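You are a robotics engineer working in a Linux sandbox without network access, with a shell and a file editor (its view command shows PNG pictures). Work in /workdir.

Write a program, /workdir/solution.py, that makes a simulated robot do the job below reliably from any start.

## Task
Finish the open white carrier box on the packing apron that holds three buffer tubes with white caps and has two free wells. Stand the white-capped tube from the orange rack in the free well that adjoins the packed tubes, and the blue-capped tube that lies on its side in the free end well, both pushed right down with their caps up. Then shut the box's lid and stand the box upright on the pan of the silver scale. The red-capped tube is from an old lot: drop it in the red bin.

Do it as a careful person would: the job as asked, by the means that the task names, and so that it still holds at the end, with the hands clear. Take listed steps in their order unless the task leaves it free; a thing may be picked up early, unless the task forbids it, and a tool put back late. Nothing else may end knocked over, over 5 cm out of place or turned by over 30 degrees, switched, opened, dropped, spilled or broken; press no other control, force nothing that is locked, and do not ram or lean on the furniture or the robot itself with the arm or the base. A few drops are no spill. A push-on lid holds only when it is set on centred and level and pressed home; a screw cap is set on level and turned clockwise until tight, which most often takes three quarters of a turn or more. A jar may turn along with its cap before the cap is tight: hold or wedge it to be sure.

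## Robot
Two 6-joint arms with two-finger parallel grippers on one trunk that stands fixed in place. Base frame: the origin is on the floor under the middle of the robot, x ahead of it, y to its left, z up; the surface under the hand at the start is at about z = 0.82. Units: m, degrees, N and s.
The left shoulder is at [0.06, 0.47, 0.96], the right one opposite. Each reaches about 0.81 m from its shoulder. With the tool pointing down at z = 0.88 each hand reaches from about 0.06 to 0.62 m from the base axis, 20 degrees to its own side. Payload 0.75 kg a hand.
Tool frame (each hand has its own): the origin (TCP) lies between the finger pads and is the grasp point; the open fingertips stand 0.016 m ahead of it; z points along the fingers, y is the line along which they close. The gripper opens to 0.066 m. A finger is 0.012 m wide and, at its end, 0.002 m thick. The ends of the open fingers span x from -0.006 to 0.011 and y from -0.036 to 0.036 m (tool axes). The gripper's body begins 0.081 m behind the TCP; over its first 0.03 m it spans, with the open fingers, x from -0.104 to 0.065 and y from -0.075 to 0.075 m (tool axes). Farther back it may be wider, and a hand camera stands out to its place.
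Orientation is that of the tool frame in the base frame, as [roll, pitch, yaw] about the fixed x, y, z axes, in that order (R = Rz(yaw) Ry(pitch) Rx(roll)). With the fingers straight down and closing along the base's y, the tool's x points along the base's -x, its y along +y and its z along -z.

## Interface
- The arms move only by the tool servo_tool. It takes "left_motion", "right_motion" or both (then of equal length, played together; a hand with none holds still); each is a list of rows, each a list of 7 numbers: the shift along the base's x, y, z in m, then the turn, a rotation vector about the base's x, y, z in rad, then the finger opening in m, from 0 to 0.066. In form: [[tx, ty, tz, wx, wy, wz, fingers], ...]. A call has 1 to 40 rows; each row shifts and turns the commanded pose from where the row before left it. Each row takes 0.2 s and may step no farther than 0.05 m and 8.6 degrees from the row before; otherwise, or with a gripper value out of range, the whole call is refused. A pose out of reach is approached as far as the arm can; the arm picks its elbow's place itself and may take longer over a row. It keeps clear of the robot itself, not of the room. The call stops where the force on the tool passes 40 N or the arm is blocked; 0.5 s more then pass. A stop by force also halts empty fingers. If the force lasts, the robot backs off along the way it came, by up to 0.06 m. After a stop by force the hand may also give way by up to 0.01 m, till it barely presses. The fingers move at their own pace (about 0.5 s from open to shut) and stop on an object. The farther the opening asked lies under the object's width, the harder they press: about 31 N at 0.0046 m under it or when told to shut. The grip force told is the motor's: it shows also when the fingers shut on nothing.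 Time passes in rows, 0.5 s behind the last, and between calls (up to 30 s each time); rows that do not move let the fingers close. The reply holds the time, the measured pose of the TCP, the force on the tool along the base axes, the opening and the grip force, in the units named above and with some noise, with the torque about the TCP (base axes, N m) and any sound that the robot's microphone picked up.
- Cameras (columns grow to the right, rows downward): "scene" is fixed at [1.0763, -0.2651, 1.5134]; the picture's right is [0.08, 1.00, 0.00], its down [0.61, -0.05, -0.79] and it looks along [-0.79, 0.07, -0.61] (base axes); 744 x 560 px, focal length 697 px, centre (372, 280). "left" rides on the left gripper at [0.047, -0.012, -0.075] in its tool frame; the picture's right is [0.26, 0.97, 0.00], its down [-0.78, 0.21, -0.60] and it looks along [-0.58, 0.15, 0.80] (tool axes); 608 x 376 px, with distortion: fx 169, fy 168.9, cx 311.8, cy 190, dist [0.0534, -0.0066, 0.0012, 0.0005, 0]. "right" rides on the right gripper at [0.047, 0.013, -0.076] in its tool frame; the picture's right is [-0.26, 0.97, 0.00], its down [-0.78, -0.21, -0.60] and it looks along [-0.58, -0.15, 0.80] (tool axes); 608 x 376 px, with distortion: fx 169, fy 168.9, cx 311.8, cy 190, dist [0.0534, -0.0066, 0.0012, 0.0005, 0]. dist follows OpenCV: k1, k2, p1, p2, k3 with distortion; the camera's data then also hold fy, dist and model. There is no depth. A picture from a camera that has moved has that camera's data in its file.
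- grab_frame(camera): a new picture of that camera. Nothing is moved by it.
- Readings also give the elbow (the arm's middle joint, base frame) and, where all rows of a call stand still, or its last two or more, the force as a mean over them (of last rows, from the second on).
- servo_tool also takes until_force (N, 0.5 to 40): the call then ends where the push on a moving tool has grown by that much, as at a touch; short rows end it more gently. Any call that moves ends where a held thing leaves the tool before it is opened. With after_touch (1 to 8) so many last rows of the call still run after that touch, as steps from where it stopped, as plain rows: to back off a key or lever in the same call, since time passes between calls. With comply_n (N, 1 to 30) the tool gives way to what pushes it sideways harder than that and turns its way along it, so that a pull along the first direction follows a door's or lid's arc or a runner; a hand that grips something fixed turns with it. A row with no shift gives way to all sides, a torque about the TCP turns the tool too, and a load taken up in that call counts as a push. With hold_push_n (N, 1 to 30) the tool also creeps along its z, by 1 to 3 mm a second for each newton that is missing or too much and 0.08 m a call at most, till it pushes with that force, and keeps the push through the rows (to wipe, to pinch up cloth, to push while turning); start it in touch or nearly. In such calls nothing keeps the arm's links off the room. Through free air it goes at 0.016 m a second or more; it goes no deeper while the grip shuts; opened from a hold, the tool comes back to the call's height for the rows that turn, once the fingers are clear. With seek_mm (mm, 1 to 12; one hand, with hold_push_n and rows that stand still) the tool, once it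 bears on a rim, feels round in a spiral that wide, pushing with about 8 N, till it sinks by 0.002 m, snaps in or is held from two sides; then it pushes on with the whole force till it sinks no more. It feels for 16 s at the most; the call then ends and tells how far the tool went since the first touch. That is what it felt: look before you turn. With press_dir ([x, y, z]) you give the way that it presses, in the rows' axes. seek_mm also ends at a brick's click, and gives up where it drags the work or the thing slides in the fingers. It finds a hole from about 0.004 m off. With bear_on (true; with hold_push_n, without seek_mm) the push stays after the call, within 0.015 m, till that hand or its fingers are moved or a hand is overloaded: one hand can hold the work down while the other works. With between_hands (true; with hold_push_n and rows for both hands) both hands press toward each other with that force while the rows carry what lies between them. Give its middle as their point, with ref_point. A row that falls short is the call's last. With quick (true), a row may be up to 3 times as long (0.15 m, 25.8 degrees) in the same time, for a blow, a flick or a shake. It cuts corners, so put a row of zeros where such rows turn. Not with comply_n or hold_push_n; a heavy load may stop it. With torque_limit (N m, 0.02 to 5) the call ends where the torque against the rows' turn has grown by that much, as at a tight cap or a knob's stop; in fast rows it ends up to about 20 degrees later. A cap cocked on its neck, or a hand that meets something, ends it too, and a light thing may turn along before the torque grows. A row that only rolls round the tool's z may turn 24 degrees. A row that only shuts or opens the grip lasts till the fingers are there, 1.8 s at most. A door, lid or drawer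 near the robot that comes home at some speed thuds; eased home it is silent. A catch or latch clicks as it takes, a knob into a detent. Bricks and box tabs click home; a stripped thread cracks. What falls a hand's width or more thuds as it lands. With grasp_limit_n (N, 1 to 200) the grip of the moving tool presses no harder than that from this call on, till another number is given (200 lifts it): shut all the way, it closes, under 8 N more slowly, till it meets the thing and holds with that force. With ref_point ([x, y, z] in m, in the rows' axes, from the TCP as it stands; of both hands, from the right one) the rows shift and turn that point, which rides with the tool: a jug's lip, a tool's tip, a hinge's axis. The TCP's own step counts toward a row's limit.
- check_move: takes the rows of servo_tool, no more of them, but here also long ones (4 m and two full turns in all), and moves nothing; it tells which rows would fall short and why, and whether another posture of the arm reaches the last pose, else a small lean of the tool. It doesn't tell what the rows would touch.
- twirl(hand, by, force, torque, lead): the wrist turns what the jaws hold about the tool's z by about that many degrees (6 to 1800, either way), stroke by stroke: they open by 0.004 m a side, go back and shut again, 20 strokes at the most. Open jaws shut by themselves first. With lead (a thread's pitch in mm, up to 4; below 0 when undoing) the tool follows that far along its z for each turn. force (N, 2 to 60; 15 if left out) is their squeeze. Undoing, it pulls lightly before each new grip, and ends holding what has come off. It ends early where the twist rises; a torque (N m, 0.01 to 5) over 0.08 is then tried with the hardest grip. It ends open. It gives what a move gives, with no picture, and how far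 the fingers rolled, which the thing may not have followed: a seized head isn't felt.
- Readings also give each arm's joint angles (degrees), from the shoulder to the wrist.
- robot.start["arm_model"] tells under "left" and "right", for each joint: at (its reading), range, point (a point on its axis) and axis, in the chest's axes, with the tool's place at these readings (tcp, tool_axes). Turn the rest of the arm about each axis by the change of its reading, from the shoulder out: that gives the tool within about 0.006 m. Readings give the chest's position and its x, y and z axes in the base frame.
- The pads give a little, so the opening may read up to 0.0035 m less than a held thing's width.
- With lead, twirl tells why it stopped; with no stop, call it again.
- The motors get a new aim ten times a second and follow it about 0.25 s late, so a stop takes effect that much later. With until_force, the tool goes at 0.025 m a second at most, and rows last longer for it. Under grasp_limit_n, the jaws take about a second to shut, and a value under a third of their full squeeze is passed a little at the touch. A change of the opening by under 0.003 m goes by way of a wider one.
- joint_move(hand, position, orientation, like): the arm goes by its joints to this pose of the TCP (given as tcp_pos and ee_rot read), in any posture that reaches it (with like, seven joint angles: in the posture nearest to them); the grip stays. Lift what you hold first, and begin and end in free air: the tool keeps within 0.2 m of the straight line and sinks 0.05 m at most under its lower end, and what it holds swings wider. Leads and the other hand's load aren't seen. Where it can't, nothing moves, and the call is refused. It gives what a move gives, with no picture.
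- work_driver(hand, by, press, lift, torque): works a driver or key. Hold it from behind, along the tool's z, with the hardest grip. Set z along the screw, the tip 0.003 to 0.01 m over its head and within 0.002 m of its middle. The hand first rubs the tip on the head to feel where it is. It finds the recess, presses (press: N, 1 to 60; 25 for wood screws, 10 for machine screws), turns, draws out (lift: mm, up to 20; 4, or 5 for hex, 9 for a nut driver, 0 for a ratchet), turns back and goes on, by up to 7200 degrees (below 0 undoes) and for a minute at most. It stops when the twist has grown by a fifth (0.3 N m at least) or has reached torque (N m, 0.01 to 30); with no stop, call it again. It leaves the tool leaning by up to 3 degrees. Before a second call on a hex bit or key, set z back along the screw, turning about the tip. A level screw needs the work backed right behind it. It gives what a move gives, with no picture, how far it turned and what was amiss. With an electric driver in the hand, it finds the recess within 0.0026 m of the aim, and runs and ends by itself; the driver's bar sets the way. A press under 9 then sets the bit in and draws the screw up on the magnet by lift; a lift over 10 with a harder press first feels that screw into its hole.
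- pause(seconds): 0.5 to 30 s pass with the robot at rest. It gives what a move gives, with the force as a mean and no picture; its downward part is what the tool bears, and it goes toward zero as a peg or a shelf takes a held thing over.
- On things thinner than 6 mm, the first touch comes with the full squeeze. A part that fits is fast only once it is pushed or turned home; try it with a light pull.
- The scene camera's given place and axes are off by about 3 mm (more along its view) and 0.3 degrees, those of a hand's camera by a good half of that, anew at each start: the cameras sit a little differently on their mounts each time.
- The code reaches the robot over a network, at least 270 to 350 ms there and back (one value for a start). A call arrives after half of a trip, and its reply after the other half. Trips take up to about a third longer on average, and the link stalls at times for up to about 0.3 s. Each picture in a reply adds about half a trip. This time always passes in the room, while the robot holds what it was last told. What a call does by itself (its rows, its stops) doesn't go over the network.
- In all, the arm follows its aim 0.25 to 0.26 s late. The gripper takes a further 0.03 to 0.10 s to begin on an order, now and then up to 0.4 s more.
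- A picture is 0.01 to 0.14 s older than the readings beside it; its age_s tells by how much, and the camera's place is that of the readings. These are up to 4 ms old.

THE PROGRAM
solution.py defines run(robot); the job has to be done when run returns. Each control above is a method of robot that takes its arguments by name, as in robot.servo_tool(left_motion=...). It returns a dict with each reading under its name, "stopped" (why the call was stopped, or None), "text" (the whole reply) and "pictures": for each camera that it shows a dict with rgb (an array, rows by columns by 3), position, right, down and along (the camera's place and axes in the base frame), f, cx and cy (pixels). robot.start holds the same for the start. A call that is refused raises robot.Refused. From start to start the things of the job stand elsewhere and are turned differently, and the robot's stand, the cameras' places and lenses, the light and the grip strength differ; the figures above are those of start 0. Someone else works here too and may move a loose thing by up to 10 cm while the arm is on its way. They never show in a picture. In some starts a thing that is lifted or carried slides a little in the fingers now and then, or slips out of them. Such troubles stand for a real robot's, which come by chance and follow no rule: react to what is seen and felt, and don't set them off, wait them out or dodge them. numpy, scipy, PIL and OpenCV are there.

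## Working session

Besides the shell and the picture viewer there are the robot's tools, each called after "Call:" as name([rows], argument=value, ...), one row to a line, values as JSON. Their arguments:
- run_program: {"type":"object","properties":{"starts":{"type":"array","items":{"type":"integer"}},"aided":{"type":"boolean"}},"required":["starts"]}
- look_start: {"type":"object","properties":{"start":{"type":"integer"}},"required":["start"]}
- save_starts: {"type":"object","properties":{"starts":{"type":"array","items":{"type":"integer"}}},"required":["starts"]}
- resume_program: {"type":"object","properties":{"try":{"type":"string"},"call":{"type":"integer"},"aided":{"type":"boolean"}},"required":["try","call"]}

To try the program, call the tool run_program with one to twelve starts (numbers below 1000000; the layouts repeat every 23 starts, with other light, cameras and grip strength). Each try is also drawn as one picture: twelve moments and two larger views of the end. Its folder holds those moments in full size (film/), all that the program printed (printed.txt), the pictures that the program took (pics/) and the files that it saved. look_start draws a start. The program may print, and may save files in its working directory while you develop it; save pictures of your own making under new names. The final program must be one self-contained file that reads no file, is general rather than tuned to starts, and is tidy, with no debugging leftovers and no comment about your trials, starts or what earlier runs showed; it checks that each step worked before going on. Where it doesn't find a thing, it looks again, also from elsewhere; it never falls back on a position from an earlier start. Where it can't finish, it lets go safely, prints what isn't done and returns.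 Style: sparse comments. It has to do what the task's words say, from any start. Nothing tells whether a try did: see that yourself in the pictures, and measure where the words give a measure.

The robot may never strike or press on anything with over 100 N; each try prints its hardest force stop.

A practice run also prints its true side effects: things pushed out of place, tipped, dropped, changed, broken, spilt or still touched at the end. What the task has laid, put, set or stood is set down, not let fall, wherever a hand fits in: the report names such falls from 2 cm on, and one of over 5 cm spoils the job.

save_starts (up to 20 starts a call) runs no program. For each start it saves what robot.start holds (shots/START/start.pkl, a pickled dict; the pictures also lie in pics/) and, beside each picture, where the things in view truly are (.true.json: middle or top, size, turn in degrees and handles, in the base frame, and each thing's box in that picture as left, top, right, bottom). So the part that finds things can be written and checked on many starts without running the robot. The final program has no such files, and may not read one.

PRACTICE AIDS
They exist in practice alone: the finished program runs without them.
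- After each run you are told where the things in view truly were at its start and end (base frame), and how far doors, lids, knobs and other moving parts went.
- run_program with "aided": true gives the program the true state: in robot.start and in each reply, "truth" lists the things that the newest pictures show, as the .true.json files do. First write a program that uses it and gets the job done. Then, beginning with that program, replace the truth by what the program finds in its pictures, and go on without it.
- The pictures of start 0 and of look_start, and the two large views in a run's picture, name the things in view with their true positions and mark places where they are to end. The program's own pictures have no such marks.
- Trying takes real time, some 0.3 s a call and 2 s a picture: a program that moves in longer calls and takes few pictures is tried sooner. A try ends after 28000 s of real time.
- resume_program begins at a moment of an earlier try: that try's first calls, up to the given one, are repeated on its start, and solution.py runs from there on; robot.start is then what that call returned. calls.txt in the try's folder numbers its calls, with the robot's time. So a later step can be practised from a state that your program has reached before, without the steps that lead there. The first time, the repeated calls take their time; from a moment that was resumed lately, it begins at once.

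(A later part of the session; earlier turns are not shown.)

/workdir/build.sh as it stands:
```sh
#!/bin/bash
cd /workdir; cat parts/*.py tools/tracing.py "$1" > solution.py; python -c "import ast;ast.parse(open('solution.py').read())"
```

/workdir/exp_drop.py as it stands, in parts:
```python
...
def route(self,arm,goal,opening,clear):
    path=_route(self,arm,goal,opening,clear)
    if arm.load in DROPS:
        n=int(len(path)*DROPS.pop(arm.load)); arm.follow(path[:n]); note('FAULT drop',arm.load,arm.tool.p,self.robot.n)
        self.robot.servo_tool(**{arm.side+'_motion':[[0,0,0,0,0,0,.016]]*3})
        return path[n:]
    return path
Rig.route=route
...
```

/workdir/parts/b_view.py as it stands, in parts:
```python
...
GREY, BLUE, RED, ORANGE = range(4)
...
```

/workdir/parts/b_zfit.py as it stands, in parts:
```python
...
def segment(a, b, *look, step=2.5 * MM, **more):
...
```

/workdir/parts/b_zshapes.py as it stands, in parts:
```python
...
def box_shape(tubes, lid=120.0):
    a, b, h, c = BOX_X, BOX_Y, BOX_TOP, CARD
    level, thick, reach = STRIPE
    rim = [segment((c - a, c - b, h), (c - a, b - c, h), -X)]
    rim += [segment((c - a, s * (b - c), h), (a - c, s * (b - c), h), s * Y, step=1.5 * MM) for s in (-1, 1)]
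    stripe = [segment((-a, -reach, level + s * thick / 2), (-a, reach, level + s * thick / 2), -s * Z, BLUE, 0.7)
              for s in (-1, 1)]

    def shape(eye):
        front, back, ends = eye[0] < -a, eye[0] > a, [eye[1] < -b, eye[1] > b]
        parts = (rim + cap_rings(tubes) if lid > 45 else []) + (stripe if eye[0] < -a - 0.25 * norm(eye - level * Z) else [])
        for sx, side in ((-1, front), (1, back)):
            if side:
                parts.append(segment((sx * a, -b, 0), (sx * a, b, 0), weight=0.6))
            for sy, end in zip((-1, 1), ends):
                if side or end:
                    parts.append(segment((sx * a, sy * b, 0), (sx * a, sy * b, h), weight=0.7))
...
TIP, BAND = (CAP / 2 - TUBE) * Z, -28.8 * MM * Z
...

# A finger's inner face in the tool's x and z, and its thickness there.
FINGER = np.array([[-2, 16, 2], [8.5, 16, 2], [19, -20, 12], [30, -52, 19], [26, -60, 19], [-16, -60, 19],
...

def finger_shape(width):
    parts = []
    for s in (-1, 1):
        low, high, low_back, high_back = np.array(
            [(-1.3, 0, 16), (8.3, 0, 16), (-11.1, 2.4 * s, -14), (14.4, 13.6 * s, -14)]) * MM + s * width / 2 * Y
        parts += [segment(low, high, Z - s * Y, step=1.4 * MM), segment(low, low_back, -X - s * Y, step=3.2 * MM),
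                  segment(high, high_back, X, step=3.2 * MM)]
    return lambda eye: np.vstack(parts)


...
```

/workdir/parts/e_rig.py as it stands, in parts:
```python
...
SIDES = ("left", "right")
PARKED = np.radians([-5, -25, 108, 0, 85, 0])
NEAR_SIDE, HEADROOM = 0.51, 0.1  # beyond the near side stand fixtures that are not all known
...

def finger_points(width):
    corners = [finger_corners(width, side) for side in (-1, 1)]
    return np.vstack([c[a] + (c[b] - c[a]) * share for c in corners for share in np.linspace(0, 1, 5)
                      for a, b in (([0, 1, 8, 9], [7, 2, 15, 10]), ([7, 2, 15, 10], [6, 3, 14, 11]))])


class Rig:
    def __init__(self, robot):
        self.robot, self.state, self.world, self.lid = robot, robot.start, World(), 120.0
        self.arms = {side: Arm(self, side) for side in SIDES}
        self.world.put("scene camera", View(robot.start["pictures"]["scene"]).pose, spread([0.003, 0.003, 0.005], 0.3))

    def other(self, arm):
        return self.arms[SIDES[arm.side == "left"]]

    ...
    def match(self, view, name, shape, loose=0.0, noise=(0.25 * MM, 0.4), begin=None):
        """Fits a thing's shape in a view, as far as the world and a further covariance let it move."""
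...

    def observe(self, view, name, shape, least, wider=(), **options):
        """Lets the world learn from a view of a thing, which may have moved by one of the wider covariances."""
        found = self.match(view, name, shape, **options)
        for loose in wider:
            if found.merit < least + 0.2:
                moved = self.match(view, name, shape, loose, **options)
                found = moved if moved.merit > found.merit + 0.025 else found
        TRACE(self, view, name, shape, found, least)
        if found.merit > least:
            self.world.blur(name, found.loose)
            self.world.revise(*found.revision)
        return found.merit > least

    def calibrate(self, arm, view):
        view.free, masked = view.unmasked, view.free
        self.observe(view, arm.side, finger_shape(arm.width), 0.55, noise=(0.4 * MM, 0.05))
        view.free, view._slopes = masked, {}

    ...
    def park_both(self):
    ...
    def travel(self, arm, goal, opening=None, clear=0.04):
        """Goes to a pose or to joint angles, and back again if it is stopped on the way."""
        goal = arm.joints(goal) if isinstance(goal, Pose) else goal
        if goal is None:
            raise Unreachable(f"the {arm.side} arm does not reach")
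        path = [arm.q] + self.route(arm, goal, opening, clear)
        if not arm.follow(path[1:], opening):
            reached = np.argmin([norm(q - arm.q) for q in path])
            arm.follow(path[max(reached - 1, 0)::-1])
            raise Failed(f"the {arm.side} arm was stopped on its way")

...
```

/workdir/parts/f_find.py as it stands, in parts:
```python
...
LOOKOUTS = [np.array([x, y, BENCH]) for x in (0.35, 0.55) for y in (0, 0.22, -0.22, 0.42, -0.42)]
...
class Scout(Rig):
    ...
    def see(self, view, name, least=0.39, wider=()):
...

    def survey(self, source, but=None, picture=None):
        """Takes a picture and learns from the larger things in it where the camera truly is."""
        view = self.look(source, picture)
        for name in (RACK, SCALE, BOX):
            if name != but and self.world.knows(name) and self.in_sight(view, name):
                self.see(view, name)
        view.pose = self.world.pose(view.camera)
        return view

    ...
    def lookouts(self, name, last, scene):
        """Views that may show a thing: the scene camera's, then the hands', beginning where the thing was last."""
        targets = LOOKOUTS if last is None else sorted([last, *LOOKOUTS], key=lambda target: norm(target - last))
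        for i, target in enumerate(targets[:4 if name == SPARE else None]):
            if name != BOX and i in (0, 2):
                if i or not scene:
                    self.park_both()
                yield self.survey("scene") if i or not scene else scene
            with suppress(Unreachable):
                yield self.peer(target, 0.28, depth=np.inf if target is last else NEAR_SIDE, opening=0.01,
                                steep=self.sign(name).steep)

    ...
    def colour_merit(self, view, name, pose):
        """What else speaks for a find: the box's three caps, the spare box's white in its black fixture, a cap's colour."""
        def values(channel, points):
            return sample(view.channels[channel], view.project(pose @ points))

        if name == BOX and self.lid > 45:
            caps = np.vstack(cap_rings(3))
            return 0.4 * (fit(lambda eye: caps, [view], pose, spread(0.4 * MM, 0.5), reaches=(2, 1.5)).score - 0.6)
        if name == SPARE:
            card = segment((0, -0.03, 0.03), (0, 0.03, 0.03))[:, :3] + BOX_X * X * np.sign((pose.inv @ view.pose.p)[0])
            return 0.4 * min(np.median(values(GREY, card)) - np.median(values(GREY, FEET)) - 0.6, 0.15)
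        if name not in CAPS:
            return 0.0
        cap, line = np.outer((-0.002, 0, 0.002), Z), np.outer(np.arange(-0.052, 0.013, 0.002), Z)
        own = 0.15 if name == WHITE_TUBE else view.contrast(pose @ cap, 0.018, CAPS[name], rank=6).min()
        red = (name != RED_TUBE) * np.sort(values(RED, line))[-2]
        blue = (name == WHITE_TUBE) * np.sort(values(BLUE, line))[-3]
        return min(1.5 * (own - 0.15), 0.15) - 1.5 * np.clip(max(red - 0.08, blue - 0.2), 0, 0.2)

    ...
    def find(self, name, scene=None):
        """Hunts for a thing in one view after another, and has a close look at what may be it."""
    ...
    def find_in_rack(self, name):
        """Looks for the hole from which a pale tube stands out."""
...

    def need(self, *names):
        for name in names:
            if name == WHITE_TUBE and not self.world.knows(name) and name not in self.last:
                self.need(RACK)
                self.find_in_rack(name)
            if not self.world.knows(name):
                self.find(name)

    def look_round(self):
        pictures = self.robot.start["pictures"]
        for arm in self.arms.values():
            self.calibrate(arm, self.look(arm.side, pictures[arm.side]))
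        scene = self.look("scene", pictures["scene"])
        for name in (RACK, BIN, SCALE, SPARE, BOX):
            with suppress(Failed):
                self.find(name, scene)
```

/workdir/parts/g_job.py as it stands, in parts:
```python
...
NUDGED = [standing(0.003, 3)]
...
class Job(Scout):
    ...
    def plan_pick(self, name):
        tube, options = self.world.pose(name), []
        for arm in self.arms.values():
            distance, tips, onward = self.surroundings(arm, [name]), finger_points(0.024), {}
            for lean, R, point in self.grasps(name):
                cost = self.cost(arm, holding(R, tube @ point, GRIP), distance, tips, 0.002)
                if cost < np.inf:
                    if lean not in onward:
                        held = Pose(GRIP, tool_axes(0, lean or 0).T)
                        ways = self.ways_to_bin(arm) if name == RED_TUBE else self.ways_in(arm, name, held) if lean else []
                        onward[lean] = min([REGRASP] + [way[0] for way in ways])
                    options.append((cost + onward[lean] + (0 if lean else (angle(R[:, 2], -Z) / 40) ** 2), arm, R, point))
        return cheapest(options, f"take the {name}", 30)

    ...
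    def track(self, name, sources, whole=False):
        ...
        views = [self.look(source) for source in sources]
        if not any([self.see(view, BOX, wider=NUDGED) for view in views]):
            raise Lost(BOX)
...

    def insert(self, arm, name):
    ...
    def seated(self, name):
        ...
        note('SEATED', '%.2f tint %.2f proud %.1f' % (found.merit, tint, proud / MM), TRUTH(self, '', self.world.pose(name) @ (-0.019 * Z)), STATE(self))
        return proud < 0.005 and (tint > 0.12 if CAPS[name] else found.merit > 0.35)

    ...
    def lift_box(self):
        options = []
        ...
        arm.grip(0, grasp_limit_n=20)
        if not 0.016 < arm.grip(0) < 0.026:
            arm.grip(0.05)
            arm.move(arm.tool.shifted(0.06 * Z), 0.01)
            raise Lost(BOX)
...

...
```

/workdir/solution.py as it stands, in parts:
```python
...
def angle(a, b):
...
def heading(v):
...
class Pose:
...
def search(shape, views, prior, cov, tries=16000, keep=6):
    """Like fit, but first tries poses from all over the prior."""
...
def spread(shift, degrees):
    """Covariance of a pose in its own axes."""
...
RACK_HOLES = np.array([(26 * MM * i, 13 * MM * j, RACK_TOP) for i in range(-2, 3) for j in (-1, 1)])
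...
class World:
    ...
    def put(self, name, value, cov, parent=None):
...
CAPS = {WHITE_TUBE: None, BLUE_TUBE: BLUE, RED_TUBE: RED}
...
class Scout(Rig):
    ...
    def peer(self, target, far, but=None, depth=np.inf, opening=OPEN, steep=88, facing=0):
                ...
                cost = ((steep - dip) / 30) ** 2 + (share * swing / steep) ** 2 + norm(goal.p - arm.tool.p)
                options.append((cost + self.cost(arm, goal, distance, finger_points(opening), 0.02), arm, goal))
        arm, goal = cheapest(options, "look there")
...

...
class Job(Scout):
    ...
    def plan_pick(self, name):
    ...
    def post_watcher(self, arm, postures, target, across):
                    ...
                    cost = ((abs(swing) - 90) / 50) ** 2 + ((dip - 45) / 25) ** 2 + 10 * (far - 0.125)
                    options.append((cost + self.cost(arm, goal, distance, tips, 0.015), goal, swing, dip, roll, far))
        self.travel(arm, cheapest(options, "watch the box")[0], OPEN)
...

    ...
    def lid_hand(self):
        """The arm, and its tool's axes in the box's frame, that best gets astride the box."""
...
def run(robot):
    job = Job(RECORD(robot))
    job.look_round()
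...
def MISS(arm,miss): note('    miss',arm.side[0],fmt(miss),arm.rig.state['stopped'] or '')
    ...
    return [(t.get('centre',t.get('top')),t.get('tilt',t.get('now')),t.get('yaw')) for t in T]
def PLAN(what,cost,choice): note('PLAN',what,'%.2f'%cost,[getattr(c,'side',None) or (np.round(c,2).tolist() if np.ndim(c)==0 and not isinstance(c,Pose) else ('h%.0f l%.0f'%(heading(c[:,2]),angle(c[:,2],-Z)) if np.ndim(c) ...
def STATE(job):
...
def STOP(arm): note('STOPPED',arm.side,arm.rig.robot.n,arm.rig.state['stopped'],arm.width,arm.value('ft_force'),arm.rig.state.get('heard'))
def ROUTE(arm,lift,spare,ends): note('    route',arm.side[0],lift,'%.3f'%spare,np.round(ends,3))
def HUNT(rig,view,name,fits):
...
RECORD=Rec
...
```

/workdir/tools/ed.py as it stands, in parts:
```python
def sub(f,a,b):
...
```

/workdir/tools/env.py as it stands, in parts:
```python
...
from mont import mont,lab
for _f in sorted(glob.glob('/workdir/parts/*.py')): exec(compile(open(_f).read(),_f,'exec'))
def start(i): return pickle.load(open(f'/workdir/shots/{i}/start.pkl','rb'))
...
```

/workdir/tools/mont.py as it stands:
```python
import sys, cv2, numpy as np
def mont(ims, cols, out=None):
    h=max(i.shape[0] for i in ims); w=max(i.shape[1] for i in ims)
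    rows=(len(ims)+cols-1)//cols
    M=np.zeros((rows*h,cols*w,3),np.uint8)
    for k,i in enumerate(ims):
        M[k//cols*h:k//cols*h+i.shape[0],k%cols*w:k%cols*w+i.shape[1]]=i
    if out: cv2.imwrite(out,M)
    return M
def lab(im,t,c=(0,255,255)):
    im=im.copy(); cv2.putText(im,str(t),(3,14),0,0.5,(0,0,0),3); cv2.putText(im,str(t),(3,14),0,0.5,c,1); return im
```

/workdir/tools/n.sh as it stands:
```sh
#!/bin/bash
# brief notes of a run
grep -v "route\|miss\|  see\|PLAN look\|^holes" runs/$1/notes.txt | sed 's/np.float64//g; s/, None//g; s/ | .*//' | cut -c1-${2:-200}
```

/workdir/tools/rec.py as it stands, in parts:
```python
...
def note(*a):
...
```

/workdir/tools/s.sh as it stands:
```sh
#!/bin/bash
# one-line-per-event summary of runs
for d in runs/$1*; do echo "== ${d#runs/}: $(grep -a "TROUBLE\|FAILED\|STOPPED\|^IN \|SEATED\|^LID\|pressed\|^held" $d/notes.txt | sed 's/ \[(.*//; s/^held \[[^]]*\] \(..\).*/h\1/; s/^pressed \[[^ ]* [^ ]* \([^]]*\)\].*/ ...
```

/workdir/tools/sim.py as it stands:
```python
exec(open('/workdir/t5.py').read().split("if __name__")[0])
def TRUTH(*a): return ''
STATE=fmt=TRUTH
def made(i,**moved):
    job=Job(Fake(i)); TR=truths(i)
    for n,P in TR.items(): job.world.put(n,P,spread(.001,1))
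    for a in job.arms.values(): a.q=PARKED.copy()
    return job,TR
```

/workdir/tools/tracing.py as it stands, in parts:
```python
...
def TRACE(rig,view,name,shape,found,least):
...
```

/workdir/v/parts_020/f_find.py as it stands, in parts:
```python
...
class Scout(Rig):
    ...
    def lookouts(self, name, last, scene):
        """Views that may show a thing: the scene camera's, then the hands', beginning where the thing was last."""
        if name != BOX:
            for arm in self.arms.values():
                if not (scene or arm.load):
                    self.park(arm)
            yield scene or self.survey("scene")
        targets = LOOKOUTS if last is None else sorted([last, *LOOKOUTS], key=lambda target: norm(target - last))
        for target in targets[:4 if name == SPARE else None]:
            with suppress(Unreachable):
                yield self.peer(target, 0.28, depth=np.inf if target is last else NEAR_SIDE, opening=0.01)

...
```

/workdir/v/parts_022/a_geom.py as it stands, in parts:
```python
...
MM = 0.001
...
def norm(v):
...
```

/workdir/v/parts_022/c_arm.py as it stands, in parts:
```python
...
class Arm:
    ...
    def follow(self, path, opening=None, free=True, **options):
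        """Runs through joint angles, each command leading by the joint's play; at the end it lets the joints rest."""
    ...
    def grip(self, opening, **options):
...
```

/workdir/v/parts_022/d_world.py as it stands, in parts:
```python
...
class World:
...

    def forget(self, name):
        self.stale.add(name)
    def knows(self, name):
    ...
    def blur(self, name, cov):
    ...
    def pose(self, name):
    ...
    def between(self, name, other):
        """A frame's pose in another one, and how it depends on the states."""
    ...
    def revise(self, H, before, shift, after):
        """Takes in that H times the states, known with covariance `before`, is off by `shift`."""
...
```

```bash
cd /workdir && cp -r parts v/parts_024 && cat > t6.py <<'E'
import sys; sys.path.insert(0,'tools')
from ed import *
# stripe ends
sub('b_zshapes.py','''              for s in (-1, 1)]

    def shape(eye):
        front''','''              for s in (-1, 1)]
    stripe += [segment((-a, s * reach, level - thick / 3), (-a, s * reach, level + thick / 3), -s * Y, BLUE, 2.5) for s in (-1, 1)]

    def shape(eye):
        front''')
# fingers
between('b_zshapes.py',"# A finger's inner face","def finger_shape",'''# Sections of a finger, from its tip back: the tool's z, the least and the greatest x, the thickness.
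FINGER = np.array([[16, -2, 8.5, 2], [-20, -10, 19, 12], [-52, -17, 30, 19], [-60, -16, 26, 19]]) * MM


def finger_corners(width, side):
    return np.array([(x, side * (width / 2 + t), z) for z, low, high, thick in FINGER for x in (low, high) for t in (0, thick)])


def finger_points(width):
    points = []
    for z in np.linspace(FINGER[0, 0], -0.08, 13):
        low, high, thick = (np.interp(-z, -FINGER[:, 0], column) for column in FINGER.T[1:])
        across = np.linspace(low, high, int((high - low) / 0.009) + 2)
        points += [(x, side * (width / 2 + t), z) for x in across for side in (-1, 1) for t in (0, thick)]
    return np.array(points)


''')
between('e_rig.py','def finger_points','class Rig','')
sub('e_rig.py','PARKED = np.radians([-5, -25, 108, 0, 85, 0])','PARKED = np.radians([-5, -50, 120, 0, 90, 0])')
sub('e_rig.py','''        if not arm.follow(path[1:], opening):
''','''        if not arm.follow(path[1:], opening):
            arm.grip(arm.opening)  # shows whether a load has slipped out here
''')
between('e_rig.py','    def observe(','    def calibrate','''    def observe(self, view, name, shape, least, wider=(), **options):
        """Lets the world learn from a view of a thing, which may have moved by one of the wider covariances.

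        Gives the fit's merit beyond the least that is accepted, or 0."""
        found = self.match(view, name, shape, **options)
        for loose in wider:
            if found.merit < least + 0.2:
                moved = self.match(view, name, shape, loose, **options)
                found = moved if moved.merit > found.merit + 0.025 else found
        TRACE(self, view, name, shape, found, least)
        if found.merit > least:
            self.world.blur(name, found.loose)
            self.world.revise(*found.revision)
        return max(found.merit - least, 0)

''')
sub('d_world.py','''    def forget(self''','''    def saved(self):
        return dict(self.value), self.cov.copy()

    def restore(self, saved):
        self.value, self.cov = dict(saved[0]), saved[1].copy()

    def forget(self''')
sub('f_find.py','''    def survey(self''','''    def see_together(self, views, name, loose):
        """Learns from views that must agree on whether a thing has moved, and where to."""
        before, outcomes = self.world.saved(), []
        for moved, order in ((0, views), (1, views), (1, views[::-1])):
            self.world.restore(before)
            self.world.blur(name, moved * loose)
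            merit = sum(self.see(view, name) for view in order)
            outcomes.append((merit - 0.04 * moved, self.world.saved()))
        merit, after = max(outcomes, key=lambda outcome: outcome[0])
        note('  together', np.round([o[0] for o in outcomes], 2))
        self.world.restore(after)
        return merit > 0

    def survey(self''')
sub('g_job.py','''        if not any([self.see(view, BOX, wider=NUDGED) for view in views]):''','''        if not self.see_together(views, BOX, NUDGED[0]):''')
between('f_find.py','        targets = LOOKOUTS if last','            with suppress(Unreachable):\n                yield self.peer','''        if name != BOX:
            if scene:
                yield scene
            self.park_both()
            yield self.survey("scene")
        targets = LOOKOUTS if last is None else sorted([last, *LOOKOUTS], key=lambda target: norm(target - last))
        for target in targets[:2 if name == SPARE else None]:
''')
sub('f_find.py','''        cap, line = np.outer''','''        if name == WHITE_TUBE and self.world.knows(BLUE_TUBE) and norm(pose @ (TIP / 2) - self.world.pose(BLUE_TUBE) @ (TIP / 2)) < 0.016:
            return -1.0
        cap, line = np.outer''')
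between('f_find.py','    def need(','    def look_round','''    def need(self, *names):
        for name in names:
            if name == WHITE_TUBE and not self.world.knows(name) and name not in self.last:
                self.need(RACK)
                self.find_in_rack(name)
            if name == WHITE_TUBE and not self.world.knows(name):
                with suppress(Missing):
                    self.need(BLUE_TUBE)  # in glare it would pass for the white one
            if not self.world.knows(name):
                self.find(name)

''')
sub('g_job.py','else found.merit > 0.35)','else found.merit > 0.35 and tint < 0.3)')
sub('g_job.py','finger_points(0.024), {}','finger_points(0.028), {}')
E
python t6.py; python - <<'E'
s=open('/workdir/exp_drop.py').read()
s=s.replace("        return path[n:]\n","        arm.grip(0)\n        return path[n:]\n")
open('/workdir/exp_drop.py','w').write(s)
E
grep -n "FINGER\b" parts/*.py; for d in runs/02[0-3]*; do echo -n "$d: "; grep -a "^held\|^tip\|^IN after" $d/notes.txt | awk '/^held/{printf "| %s %s %s -> ",$2,$3,$4; f=1} /^tip/&&f&&f<3{f++; if(f==3){sub(/.*held /,""); printf "%s %s %s ",$1,$2,$3}}'; grep -a -B1 "^over" $d/notes.txt | head -1 | cut -c1-80; done
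```

```text
parts/b_zshapes.py:164:FINGER = np.array([[16, -2, 8.5, 2], [-20, -10, 19, 12], [-52, -17, 30, 19], [-60, -16, 26, 19]]) * MM
parts/b_zshapes.py:168:    return np.array([(x, side * (width / 2 + t), z) for z, low, high, thick in FINGER for x in (low, high) for t in (0, thick)])
parts/b_zshapes.py:173:    for z in np.linspace(FINGER[0, 0], -0.08, 13):
parts/b_zshapes.py:174:        low, high, thick = (np.interp(-z, -FINGER[:, 0], column) for column in FINGER.T[1:])
runs/020_start1: | [4.1 -0.1 10.9] -> [4.3 -0.2 10.5] | [2.9 0.1 12.0] -> [2.7 0.1 11.2] | [-10.9 -0.0 11.8] ->   see 148 r box 0.59/0.58 n37 [0.6 -0.4 0.6 0.7 0.0 -0.2]  
runs/020_start2: | [3.0 -0.1 10.4] -> [4.7 -0.2 11.4] | [3.0 0.1 13.0] -> [3.0 0.0 12.3] | [-10.6 -0.1 11.6] ->   see 179 r box 0.63/0.61 n18 [0.5 -0.4 -4.1 0.4 1.7 -0.5] wide 
runs/020_start4: | [3.0 -0.1 10.9] -> [3.1 -0.2 9.2] | [3.8 0.1 12.2] -> [3.6 0.2 12.0] | [-10.4 -0.1 12.1] ->   see 202 l box 0.62/0.61 n56 [-0.1 -0.9 0.2 0.8 -0.1 0.1]  
runs/021_start20: | [3.8 -0.0 10.6] -> [3.9 0.0 10.2] | [4.0 0.0 13.4] -> [3.8 -0.0 13.1] | [14.4 -0.0 20.8] ->   see 152 l box 0.71/0.70 n60 [0.1 0.0 0.5 0.3 -0.6 -0.4]  
runs/021_start25: | [2.6 -0.1 10.4] -> [2.7 -0.1 10.6] | [4.0 0.0 11.6] -> [3.7 -0.1 12.7] | [-10.0 -0.1 11.0] ->   see 138 r box 0.72/0.71 n38 [-0.5 -0.3 0.4 -0.0 0.6 0.1]  
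runs/021_start28: | [4.3 -0.1 11.3] -> [4.8 -0.1 10.0] | [-10.6 -0.1 12.4] -> runs/021_start31: | [3.0 -0.1 10.3] -> [3.7 -0.2 9.2] | [3.5 -0.1 14.0] -> [3.9 -0.1 13.9] | [-11.2 -0.1 12.1] ->   see 142 r box 0.53/0.53 n37 [0.7 0.2 0.9 0.3 -0.1 -0.1]  
runs/021_start33: | [3.8 -0.1 10.6] -> [4.1 -0.1 9.3] | [2.8 0.2 12.5] -> [3.1 0.3 10.8] | [-10.2 -0.1 11.3] ->   see 144 l box 0.61/0.60 n57 [0.5 -1.3 0.4 -0.3 -0.2 0.2]  
runs/021_start36: | [3.0 0.0 10.6] -> [3.4 -0.1 9.6] | [3.1 0.0 11.5] -> [2.7 0.0 11.2] | [-11.0 -0.0 11.1] ->   see 196 r box 0.61/0.60 n57 [0.6 1.2 0.9 -0.0 0.1 0.2]  
runs/022_start0: | [3.9 -0.1 10.9] -> [4.1 -0.1 10.7] | [2.5 -0.1 12.4] -> [3.0 0.1 11.5] | [-10.6 -0.0 11.8] ->   see 175 r box 0.52/0.52 n18 [0.2 0.0 0.6 0.4 -0.1 -0.1] wide 
runs/022_start28: | [3.5 -0.0 10.9] -> [3.6 -0.1 9.3] | [3.6 0.0 11.5] -> [3.4 0.0 11.2] | [-10.6 -0.0 12.1] ->   see 126 l box 0.68/0.67 n55 [0.7 -2.8 0.4 -0.8 -0.4 0.2] wide 
runs/022_start40: | [-11.4 -0.0 10.7] -> runs/022_start53: | [3.6 -0.1 11.1] -> [3.8 -0.1 9.6] | [2.4 -0.0 12.3] -> [2.4 -0.0 11.6] | [-11.0 -0.1 11.6] -> runs/023_start40: | [3.4 0.0 11.2] -> [3.8 -0.0 9.5] | [3.3 0.2 12.6] -> [3.1 0.1 10.1] | [16.9 0.0 12.2] ->   see 167 r box 0.70/0.69 n58 [-0.1 0.6 -0.9 -0.6 -0.1 0.2]  
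runs/023_start41: | [3.7 -0.0 11.5] -> [4.2 -0.1 10.0] | [2.8 0.0 11.1] -> [2.9 0.0 10.9] | [-11.4 -0.1 11.6] ->   see 142 l box 0.60/0.59 n57 [0.6 -0.5 0.3 -0.3 0.1 0.5]  
runs/023_start42: | [4.3 -0.1 11.2] -> [4.6 -0.1 9.5] | [2.8 0.1 12.9] -> [2.7 0.0 12.3] | [-11.0 -0.0 12.1] ->   see 126 r box 0.62/0.60 n37 [-0.3 -0.5 1.7 0.7 0.4 0.6]  
runs/023_start43: | [3.0 -0.1 10.5] -> [3.2 -0.0 9.9] | [13.4 -0.1 20.1] -> runs/023_start44: | [4.1 -0.1 12.3] -> [4.1 -0.1 10.9] | [2.8 -0.0 11.5] -> [3.3 -0.0 10.9] | [-10.9 -0.1 11.8] ->   see 132 l box 0.64/0.63 n56 [-0.0 -1.5 0.2 0.2 -0.3 0.5]  
runs/023_start45: | [3.6 -0.0 10.9] -> [3.5 -0.1 9.9] | [3.4 0.1 12.3] -> [3.2 0.0 11.3] | [-11.1 -0.1 11.5] ->   see 132 r box 0.70/0.68 n37 [0.1 -0.7 0.3 0.7 1.0 0.1]  
runs/023_start46: | [4.0 -0.1 10.2] -> [4.6 -0.2 8.2] | [2.1 -0.0 14.1] -> [2.3 -0.1 13.1] | [-11.2 -0.0 11.5] -> runs/023_start53: | [4.3 -0.0 11.5] -> [4.5 -0.1 10.4] | [2.0 0.0 12.7] -> [1.8 -0.0 11.9] | [-11.4 -0.1 11.6] ->   see 149 l box 0.62/0.61 n56 [1.8 -1.7 -0.1 -0.8 -0.1 0.3] wide 
```

```bash
cd /workdir && cat > tools/final.py <<'E'
"""Builds the program without development hooks."""
import glob,re,sys,ast
src=''.join(open(f).read() for f in sorted(glob.glob('/workdir/parts/*.py')))
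src=re.sub(r'(?m)^ *(note|TRACE|MISS|PLAN|STOP|ROUTE|HUNT)\(.*\n','',src)
src=src.replace('RECORD(robot)','robot').replace(', goal, swing, dip, roll, far))',', goal))')
ast.parse(src)
assert not re.search(r'\b(note|TRACE|MISS|PLAN|STOP|ROUTE|HUNT|RECORD|TRUTH|STATE|fmt)\b',src)
open(sys.argv[1] if len(sys.argv)>1 else '/workdir/solution.py','w').write(src)
print(len(src.splitlines()),'lines; longest',max(map(len,src.splitlines())))
E
python tools/final.py v/final.py; cat > t6.py <<'E'
exec(open('/workdir/tools/sim.py').read())
def PLAN(what,cost,choice): print('%s %.2f %s'%(what.split()[-2][:4]+what.split()[-1][:3],cost,[getattr(c,'side','')[:1] or ('h%.0f l%.0f'%(heading(c[:,2]),angle(c[:,2],-Z)) if np.ndim(c)==2 else '') for c in choice][:2]),end=' | ')
for i in (0,2,3,20):
    job,TR=made(i); t=time.time()
    job.world.put(WHITE_TUBE,Pose(RACK_HOLES[9]*(1,1,0)+.003*Z-TIP),spread(.001,1),RACK)
    for n in CAPS: job.plan_pick(n)
    job.park=nop; job.lid_hand(); print('%.1f s'%(time.time()-t))
print(len(finger_points(.02)))
E
OMP_NUM_THREADS=1 python t6.py
```

```text
1822 lines; longest 141
whittub 0.24 ['r', 'h40 l45'] | bluetub 0.33 ['r', 'h90 l14'] | red-tub 0.20 ['r', 'h0 l0'] | thelid 0.03 ['l', 'h0 l0'] | 1.8 s
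whittub 0.04 ['r', 'h50 l45'] | bluetub 0.29 ['r', 'h90 l14'] | red-tub 0.18 ['r', 'h0 l0'] | thelid 0.14 ['l', 'h-90 l12'] | 1.9 s
whittub 0.67 ['r', 'h50 l55'] | bluetub 0.42 ['r', 'h90 l14'] | red-tub 0.24 ['r', 'h0 l0'] | thelid 0.00 ['l', 'h0 l0'] | 1.3 s
whittub 0.87 ['l', 'h-10 l35'] | bluetub 0.46 ['l', 'h90 l14'] | red-tub 1.04 ['r', 'h-11 l30'] | thelid 0.07 ['l', 'h0 l0'] | 2.3 s
256
```

```bash
cd /workdir && ./build.sh exp_drop.py
```

```text
(no output)
```

Call:
run_program(starts=[46,43,47,48], aided=true)

```text
start 46: the program ran to its end; ended at 873 s after 250 calls; force stops 0; side effects: none; picture: runs/025_start46/film.png
truly, at the start (base frame, m): packed small tube middle [0.636, -0.112, 0.846], turned -90.0 degrees; fourth well of the carrier box in dial pocket 3 top [0.4, 0.065, 0.822], turned -90.0 degrees; loose small tube middle [0.433, -0.073, 0.826], turned 0.0 degrees; last well of the carrier box in dial pocket 3 top [0.4, 0.05, 0.822], turned -90.0 degrees; box lid middle [0.417, 0.08, 0.883], turned to 120.0 degrees (shut 0.0, open 115.0); carrier box middle [0.4, 0.08, 0.845], turned -90.0 degrees; check scale pan top [0.368, -0.18, 0.838], turned -90.0 degrees; red-capped old-lot tube middle [0.53, -0.331, 0.83], turned -101.0 degrees; reject bin middle [0.351, -0.458, 0.855], turned 18.0 degrees; check scale tare button middle [0.292, -0.225, 0.839], slid to -0.0 (shut 0.0, open 0.002); packed small tube middle [0.4, 0.08, 0.845], turned -16.0 degrees; packed small tube middle [0.4, 0.095, 0.845], turned -53.0 degrees; packed small tube middle [0.4, 0.11, 0.845], turned -90.0 degrees; check scale middle [0.35, -0.18, 0.829], turned -90.0 degrees; steel tray middle [0.535, -0.335, 0.828], turned -95.0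 degrees; box lid middle [0.567, 0.0, 0.889], turned to 120.0 degrees (shut 0.0, open 115.0)
truly, at the end (base frame, m): fourth well of the carrier box in dial pocket 3 top [0.368, -0.164, 0.84], turned 90.0 degrees; last well of the carrier box in dial pocket 3 top [0.368, -0.149, 0.84], turned 90.0 degrees; box lid middle [0.371, -0.179, 0.889], turned to -0.0 degrees (shut 0.0, open 115.0); carrier box middle [0.368, -0.179, 0.863], turned 90.0 degrees; check scale pan top [0.368, -0.18, 0.838], turned -90.0 degrees; red-capped old-lot tube middle [0.352, -0.463, 0.83], turned 18.0 degrees; reject bin middle [0.351, -0.458, 0.855], turned 18.0 degrees; print button middle [0.513, -0.565, 0.9], slid to -0.0 (shut 0.0, open 0.004); check scale tare button middle [0.292, -0.225, 0.839], slid to -0.0 (shut 0.0, open 0.002); index button middle [0.546, 0.463, 0.895], slid to -0.0 (shut 0.0, open 0.004); reset button middle [0.546, 0.527, 0.895], slid to -0.0 (shut 0.0, open 0.004); emergency stop button middle [0.55, 0.591, 0.916], slid to 0.0 (shut 0.0, open 0.007); check button middle [0.546, 0.399, 0.895], slid to -0.0 (shut 0.0, open 0.004); printer lid middle [0.591, -0.535, 0.902], turned to -0.0 degrees (shut 0.0, open 105.0); label printer middle [0.551, -0.535, 0.857], turned -90.0 degrees; check scale middle [0.35, -0.18, 0.829], turned -90.0 degrees
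truly, parts that move: box lid turns from 0 (shut) to 115 (open) degrees: 120 at the start, 116.7 to 120 on the way, 116.7 at the end; check scale tare button slides from 0 (shut) to 2 (open) mm: -0 at the start, -0 to -0 on the way, -0 at the end; box lid turns from 0 (shut) to 115 (open) degrees: 120 at the start, 120 to 120 on the way, 120 at the end; print button slides from 0 (shut) to 4 (open) mm: -0 at the start, -0 to -0 on the way, -0 at the end; box lid turns from 0 (shut) to 115 (open) degrees: 120 at the start, -0 to 120 on the way, -0 at the end; index button slides from 0 (shut) to 4 (open) mm: -0 at the start, -0 to -0 on the way, -0 at the end; reset button slides from 0 (shut) to 4 (open) mm: -0 at the start, -0 to -0 on the way, -0 at the end; emergency stop button slides from 0 (shut) to 7 (open) mm: 0 at the start, 0 to 0 on the way, 0 at the end

start 43: the program ran to its end; ended at 441 s after 98 calls; force stops 0; side effects: packed dial box1 was dropped, not set down; picture: runs/025_start43/film.png
truly, at the start (base frame, m): packed small tube middle [0.636, 0.138, 0.846], turned -90.0 degrees; fourth well of the carrier box in dial pocket 3 top [0.4, 0.315, 0.822], turned -90.0 degrees; loose small tube middle [0.433, 0.177, 0.826], turned 0.0 degrees; last well of the carrier box in dial pocket 3 top [0.4, 0.3, 0.822], turned -90.0 degrees; box lid middle [0.417, 0.33, 0.883], turned to 120.0 degrees (shut 0.0, open 115.0); carrier box middle [0.4, 0.33, 0.845], turned -90.0 degrees; check scale pan top [0.368, 0.07, 0.838], turned -90.0 degrees; red-capped old-lot tube middle [0.53, -0.081, 0.83], turned -101.0 degrees; reject bin middle [0.303, -0.179, 0.855], turned 35.0 degrees; check scale tare button middle [0.292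, 0.025, 0.839], slid to -0.0 (shut 0.0, open 0.002); check scale middle [0.35, 0.07, 0.829], turned -90.0 degrees; packed small tube middle [0.4, 0.33, 0.845], turned -16.0 degrees; packed small tube middle [0.4, 0.345, 0.845], turned -53.0 degrees; packed small tube middle [0.4, 0.36, 0.845], turned -90.0 degrees; steel tray middle [0.535, -0.085, 0.828], turned -95.0 degrees; box lid middle [0.567, 0.25, 0.889], turned to 120.0 degrees (shut 0.0, open 115.0)
truly, at the end (base frame, m): packed small tube middle [0.52, 0.242, 0.843], turned -66.0 degrees; fourth well of the carrier box in dial pocket 3 top [0.4, 0.315, 0.822], turned -90.0 degrees; loose small tube middle [0.433, 0.177, 0.826], turned 0.0 degrees; last well of the carrier box in dial pocket 3 top [0.4, 0.3, 0.822], turned -90.0 degrees; box lid middle [0.417, 0.33, 0.883], turned to 120.0 degrees (shut 0.0, open 115.0); carrier box middle [0.4, 0.33, 0.845], turned -90.0 degrees; check scale pan top [0.368, 0.07, 0.838], turned -90.0 degrees; red-capped old-lot tube middle [0.305, -0.179, 0.83], turned 31.0 degrees; reject bin middle [0.303, -0.179, 0.855], turned 35.0 degrees; packed small tube middle [0.4, 0.36, 0.845], turned -90.0 degrees; packed small tube middle [0.4, 0.345, 0.845], turned -53.0 degrees; packed small tube middle [0.4, 0.33, 0.845], turned -16.0 degrees; shipping carton left flap middle [0.462, -0.719, 0.904], turned to 7.0 degrees (shut -90.0, open 60.0); print button middle [0.513, -0.315, 0.9], slid to -0.0 (shut 0.0, open 0.004); check button middle [0.546, 0.649, 0.895], slid to -0.0 (shut 0.0, open 0.004); shipping carton front flap middle [0.415, -0.797, 0.909], turned to 6.0 degrees (shut -90.0, open 60.0)
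truly, parts that move: box lid turns from 0 (shut) to 115 (open) degrees: 120 at the start, 120 to 120 on the way, 120 at the end; check scale tare button slides from 0 (shut) to 2 (open) mm: -0 at the start, -0 to -0 on the way, -0 at the end; box lid turns from 0 (shut) to 115 (open) degrees: 120 at the start, 120 to 120 on the way, 120 at the end; box lid turns from 0 (shut) to 115 (open) degrees: 120 at the start, 120 to 120 on the way, 120 at the end; print button slides from 0 (shut) to 4 (open) mm: -0 at the start, -0 to -0 on the way, -0 at the end; check button slides from 0 (shut) to 4 (open) mm: -0 at the start, -0 to -0 on the way, -0 at the end; top drawer slides from 0 (shut) to 340 (open) mm: 0 at the start, 0 to 0 on the way, 0 at the end; printer lid turns from 0 (shut) to 105 (open) degrees: -0 at the start, -0 to -0 on the way, -0 at the end
Not done (no way to take the white-capped tube): stand the white-capped tube in its well, stand the blue-capped tube in its well, shut the lid, stand the box on the scale.

start 47: the program ran to its end; ended at 732 s after 238 calls; force stops 0; side effects: none; picture: runs/025_start47/film.png
truly, at the start (base frame, m): packed small tube middle [0.636, -0.112, 0.846], turned -90.0 degrees; fourth well of the carrier box in dial pocket 3 top [0.4, 0.065, 0.822], turned -90.0 degrees; loose small tube middle [0.433, -0.073, 0.826], turned 0.0 degrees; last well of the carrier box in dial pocket 3 top [0.4, 0.05, 0.822], turned -90.0 degrees; box lid middle [0.417, 0.08, 0.883], turned to 120.0 degrees (shut 0.0, open 115.0); carrier box middle [0.4, 0.08, 0.845], turned -90.0 degrees; check scale pan top [0.368, -0.18, 0.838], turned -90.0 degrees; red-capped old-lot tube middle [0.53, -0.331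, 0.83], turned -101.0 degrees; reject bin middle [0.326, -0.339, 0.855], turned 113.0 degrees; packed small tube middle [0.4, 0.11, 0.845], turned -90.0 degrees; packed small tube middle [0.4, 0.095, 0.845], turned -53.0 degrees; packed small tube middle [0.4, 0.08, 0.845], turned -16.0 degrees; check scale tare button middle [0.292, -0.225, 0.839], slid to -0.0 (shut 0.0, open 0.002); check scale middle [0.35, -0.18, 0.829], turned -90.0 degrees; box lid middle [0.567, 0.0, 0.889], turned to 120.0 degrees (shut 0.0, open 115.0); carrier box middle [0.55, 0.0, 0.851], turned -90.0 degrees
truly, at the end (base frame, m): fourth well of the carrier box in dial pocket 3 top [0.371, -0.165, 0.84], turned 88.0 degrees; last well of the carrier box in dial pocket 3 top [0.372, -0.15, 0.84], turned 88.0 degrees; box lid middle [0.373, -0.18, 0.889], turned to -0.0 degrees (shut 0.0, open 115.0); carrier box middle [0.371, -0.18, 0.863], turned 88.0 degrees; check scale pan top [0.368, -0.18, 0.838], turned -90.0 degrees; red-capped old-lot tube middle [0.343, -0.336, 0.83], turned -69.0 degrees; reject bin middle [0.326, -0.339, 0.855], turned 113.0 degrees; print button middle [0.513, -0.565, 0.9], slid to -0.0 (shut 0.0, open 0.004); check scale tare button middle [0.292, -0.225, 0.839], slid to -0.0 (shut 0.0, open 0.002); emergency stop button middle [0.55, 0.591, 0.916], slid to 0.0 (shut 0.0, open 0.007); label printer middle [0.551, -0.535, 0.857], turned -90.0 degrees; printer lid middle [0.591, -0.535, 0.902], turned to -0.0 degrees (shut 0.0, open 105.0); check scale middle [0.35, -0.18, 0.829], turned -90.0 degrees
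truly, parts that move: box lid turns from 0 (shut) to 115 (open) degrees: 120 at the start, 118.7 to 120 on the way, 118.7 at the end; check scale tare button slides from 0 (shut) to 2 (open) mm: -0 at the start, -0 to -0 on the way, -0 at the end; box lid turns from 0 (shut) to 115 (open) degrees: 120 at the start, 120 to 120 on the way, 120 at the end; print button slides from 0 (shut) to 4 (open) mm: -0 at the start, -0 to -0 on the way, -0 at the end; top drawer slides from 0 (shut) to 340 (open) mm: 0 at the start, 0 to 0 on the way, 0 at the end; check button slides from 0 (shut) to 4 (open) mm: -0 at the start, -0 to -0 on the way, -0 at the end; box lid turns from 0 (shut) to 115 (open) degrees: 120 at the start, -0 to 120 on the way, -0 at the end; reset button slides from 0 (shut) to 4 (open) mm: -0 at the start, -0 to -0 on the way, -0 at the end

start 48: the program ran to its end; ended at 495 s after 109 calls; force stops 0; side effects: packed dial box1 was dropped, not set down; picture: runs/025_start48/film.png
truly, at the start (base frame, m): packed small tube middle [0.636, -0.162, 0.846], turned -90.0 degrees; fourth well of the carrier box in dial pocket 3 top [0.4, 0.015, 0.822], turned -90.0 degrees; loose small tube middle [0.433, -0.123, 0.826], turned 0.0 degrees; last well of the carrier box in dial pocket 3 top [0.4, 0.0, 0.822], turned -90.0 degrees; box lid middle [0.417, 0.03, 0.883], turned to 120.0 degrees (shut 0.0, open 115.0); carrier box middle [0.4, 0.03, 0.845], turned -90.0 degrees; check scale pan top [0.368, -0.23, 0.838], turned -90.0 degrees; red-capped old-lot tube middle [0.53, -0.381, 0.83], turned -101.0 degrees; reject bin middle [0.293, -0.427, 0.855], turned 27.0 degrees; check scale middle [0.35, -0.23, 0.829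], turned -90.0 degrees; packed small tube middle [0.4, 0.03, 0.845], turned -16.0 degrees; packed small tube middle [0.4, 0.045, 0.845], turned -53.0 degrees; check scale tare button middle [0.292, -0.275, 0.839], slid to -0.0 (shut 0.0, open 0.002); packed small tube middle [0.4, 0.06, 0.845], turned -90.0 degrees; steel tray middle [0.535, -0.385, 0.828], turned -95.0 degrees; box lid middle [0.567, -0.05, 0.889], turned to 120.0 degrees (shut 0.0, open 115.0)
truly, at the end (base frame, m): packed small tube middle [0.64, -0.109, 0.826], turned -137.0 degrees; fourth well of the carrier box in dial pocket 3 top [0.4, 0.015, 0.822], turned -90.0 degrees; loose small tube middle [0.433, -0.123, 0.826], turned 0.0 degrees; last well of the carrier box in dial pocket 3 top [0.4, 0.0, 0.822], turned -90.0 degrees; box lid middle [0.417, 0.03, 0.883], turned to 120.0 degrees (shut 0.0, open 115.0); carrier box middle [0.4, 0.03, 0.845], turned -90.0 degrees; check scale pan top [0.368, -0.23, 0.838], turned -90.0 degrees; red-capped old-lot tube middle [0.336, -0.413, 0.83], turned -3.0 degrees; reject bin middle [0.301, -0.423, 0.855], turned 28.0 degrees; check scale tare button middle [0.292, -0.275, 0.839], slid to -0.0 (shut 0.0, open 0.002); print button middle [0.513, -0.615, 0.9], slid to -0.0 (shut 0.0, open 0.004); emergency stop button middle [0.55, 0.541, 0.916], slid to 0.0 (shut 0.0, open 0.007); reset button middle [0.546, 0.477, 0.895], slid to -0.0 (shut 0.0, open 0.004); index button middle [0.546, 0.413, 0.895], slid to -0.0 (shut 0.0, open 0.004); check scale middle [0.35, -0.23, 0.829], turned -90.0 degrees; check button middle [0.546, 0.348, 0.895], slid to -0.0 (shut 0.0, open 0.004)
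truly, parts that move: box lid turns from 0 (shut) to 115 (open) degrees: 120 at the start, 120 to 120 on the way, 120 at the end; check scale tare button slides from 0 (shut) to 2 (open) mm: -0 at the start, -0 to -0 on the way, -0 at the end; box lid turns from 0 (shut) to 115 (open) degrees: 120 at the start, 120 to 120 on the way, 120 at the end; box lid turns from 0 (shut) to 115 (open) degrees: 120 at the start, 120 to 120 on the way, 120 at the end; print button slides from 0 (shut) to 4 (open) mm: -0 at the start, -0 to -0 on the way, -0 at the end; printer lid turns from 0 (shut) to 105 (open) degrees: -0 at the start, -0 to -0 on the way, -0 at the end; emergency stop button slides from 0 (shut) to 7 (open) mm: 0 at the start, 0 to 0 on the way, 0 at the end; reset button slides from 0 (shut) to 4 (open) mm: -0 at the start, -0 to -0 on the way, -0 at the end
Not done (no way to take the white-capped tube): stand the white-capped tube in its well, stand the blue-capped tube in its well, shut the lid, stand the box on the scale.
```

```bash
cd /workdir && tools/s.sh 025; for r in 43 48; do tools/n.sh 025_start$r 150 | sed -n 6,24p; done; python - <<'E'
import cv2,glob,sys
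sys.path.insert(0,'tools')
from mont import mont
a=sorted(glob.glob('runs/025_start43/hunt/*white*'))[-1]; b=sorted(glob.glob('runs/025_start48/hunt/*white*'))[-1]
fs=[sorted(glob.glob('runs/025_start43/film/*'))[-1],sorted(glob.glob('runs/025_start48/film/*'))[-1],a,b]
mont([cv2.resize(cv2.imread(f),(800,540)) for f in fs],2,'v/a.png')
E
```

```text
== 025_start43: h36;TROUBLE Lost('the white-capped tube is not where it was') 21;TROUBLE Unreachable('no way to take the white-capped tube') 53;TROUBLE Unreachable('no way to take the white-capped tube') 53;TROUBLE Unreachable('no way to take the white-capped tube') 53;TROUBLE Unreachable('no way to take the white-capped tube') 53;TROUBLE Unreachable('no way to take the white-capped tube') 53;TROUBLE Unreachable('no way to take the white-capped tube') 53;FAILED no way to take the white-capped tube;h13;TROUBLE Lost('the red-capped tube is not where it was') 73;h88;bin222
== 025_start46: h47;TROUBLE Lost('the white-capped tube is not where it was') 27;h69;in1;S0.85 tint 0.05 proud 0.2;h63;TROUBLE Lost('the blue-capped tube is not where it was') 115;h69;in1;S0.61 tint 0.51 proud -0.3;p51.8;LID [0.66 0.57 0.3 ];h87;TROUBLE Lost('the red-capped tube is not where it was') 225;h87;bin220
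== 025_start47: h46;TROUBLE Lost('the white-capped tube is not where it was') 23;h11;TROUBLE Unreachable('no way to put the white-capped tube in') 44;h68;in1;S0.82 tint 0.02 proud 0.6;h74;TROUBLE Lost('the blue-capped tube is not where it was') 108;h80;in1;S0.55 tint 0.46 proud 1.1;p53.4;LID [0.58 0.49 0.25];h87;TROUBLE Lost('the red-capped tube is not where it was') 213;h88;bin186
== 025_start48: h46;TROUBLE Lost('the white-capped tube is not where it was') 42;TROUBLE Unreachable('no way to take the white-capped tube') 64;TROUBLE Unreachable('no way to take the white-capped tube') 64;TROUBLE Unreachable('no way to take the white-capped tube') 64;TROUBLE Unreachable('no way to take the white-capped tube') 64;TROUBLE Unreachable('no way to take the white-capped tube') 64;TROUBLE Unreachable('no way to take the white-capped tube') 64;FAILED no way to take the white-capped tube;h89;TROUBLE Lost('the red-capped tube is not where it was') 84;h88;bin189
HUNT 3 r box 0.56 (0.406 0.334 0)
HUNT 6 l box 0.55 (0.404 0.331 -2)
STEP stand the white-capped tube in its well 6 60.8
PLAN take the white-capped tube 1.07 ['left', 'h-10 l35', '']
gripped 0.0111 [3.9 -0.1 11.6]
held [3.5 0.1 11.2] 36.30732000494127
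PLAN put the white-capped tube in 0.04 [0]
FAULT drop white-capped tube [0.5074 0.2411 0.9951] 19
TROUBLE Lost('the white-capped tube is not where it was') 21
HUNT 23 s blue-capped tube 0.72 (0.440 0.159 -81)
HUNT 25 l blue-capped tube 0.71 (0.438 0.158 -83)
HUNT 27 s white-capped tube 0.42 (0.436 0.381 -92)
HUNT 29 l white-capped tube 0.30 (0.518 0.189 180)
HUNT 31 l white-capped tube 0.41 (0.530 0.313 -178)
HUNT 33 l white-capped tube 0.44 (0.443 0.332 -90)
HUNT 35 l white-capped tube 0.38 (0.419 0.310 -89)
HUNT 37 l white-capped tube 0.44 (0.373 0.140 176)
HUNT 39 l white-capped tube 0.34 (0.358 0.141 180)
HUNT 41 l white-capped tube 0.36 (0.353 0.143 178)
HUNT 5 r scale 0.23 (0.517 -0.393 178)
HUNT 7 s scale 0.31 (0.673 -0.217 90)
HUNT 9 l scale 0.26 (0.554 0.236 -88)
HUNT 11 l scale 0.24 (0.361 -0.080 86)
HUNT 13 l scale 0.27 (0.481 0.013 -1)
HUNT 16 r scale 0.55 (0.362 -0.237 -1)
HUNT 16 s spare box 0.18 (0.628 -0.228 176)
HUNT 18 s spare box 0.71 (0.561 -0.054 -0)
HUNT 20 l box 0.23 (0.521 -0.322 170)
HUNT 22 l box 0.68 (0.406 0.032 -1)
HUNT 24 l box 0.65 (0.408 0.036 -0)
STEP stand the white-capped tube in its well 24 156.5
PLAN take the white-capped tube 0.04 ['right', 'h50 l45', '']
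gripped 0.0112 [3.2 0.3 10.9]
held [2.9 0.0 10.6] 46.776135758046024
PLAN put the white-capped tube in 0.03 [0]
FAULT drop white-capped tube [ 0.5799 -0.1111  1.0308] 40
TROUBLE Lost('the white-capped tube is not where it was') 42
HUNT 44 s blue-capped tube 0.68 (0.440 -0.142 -81)
```

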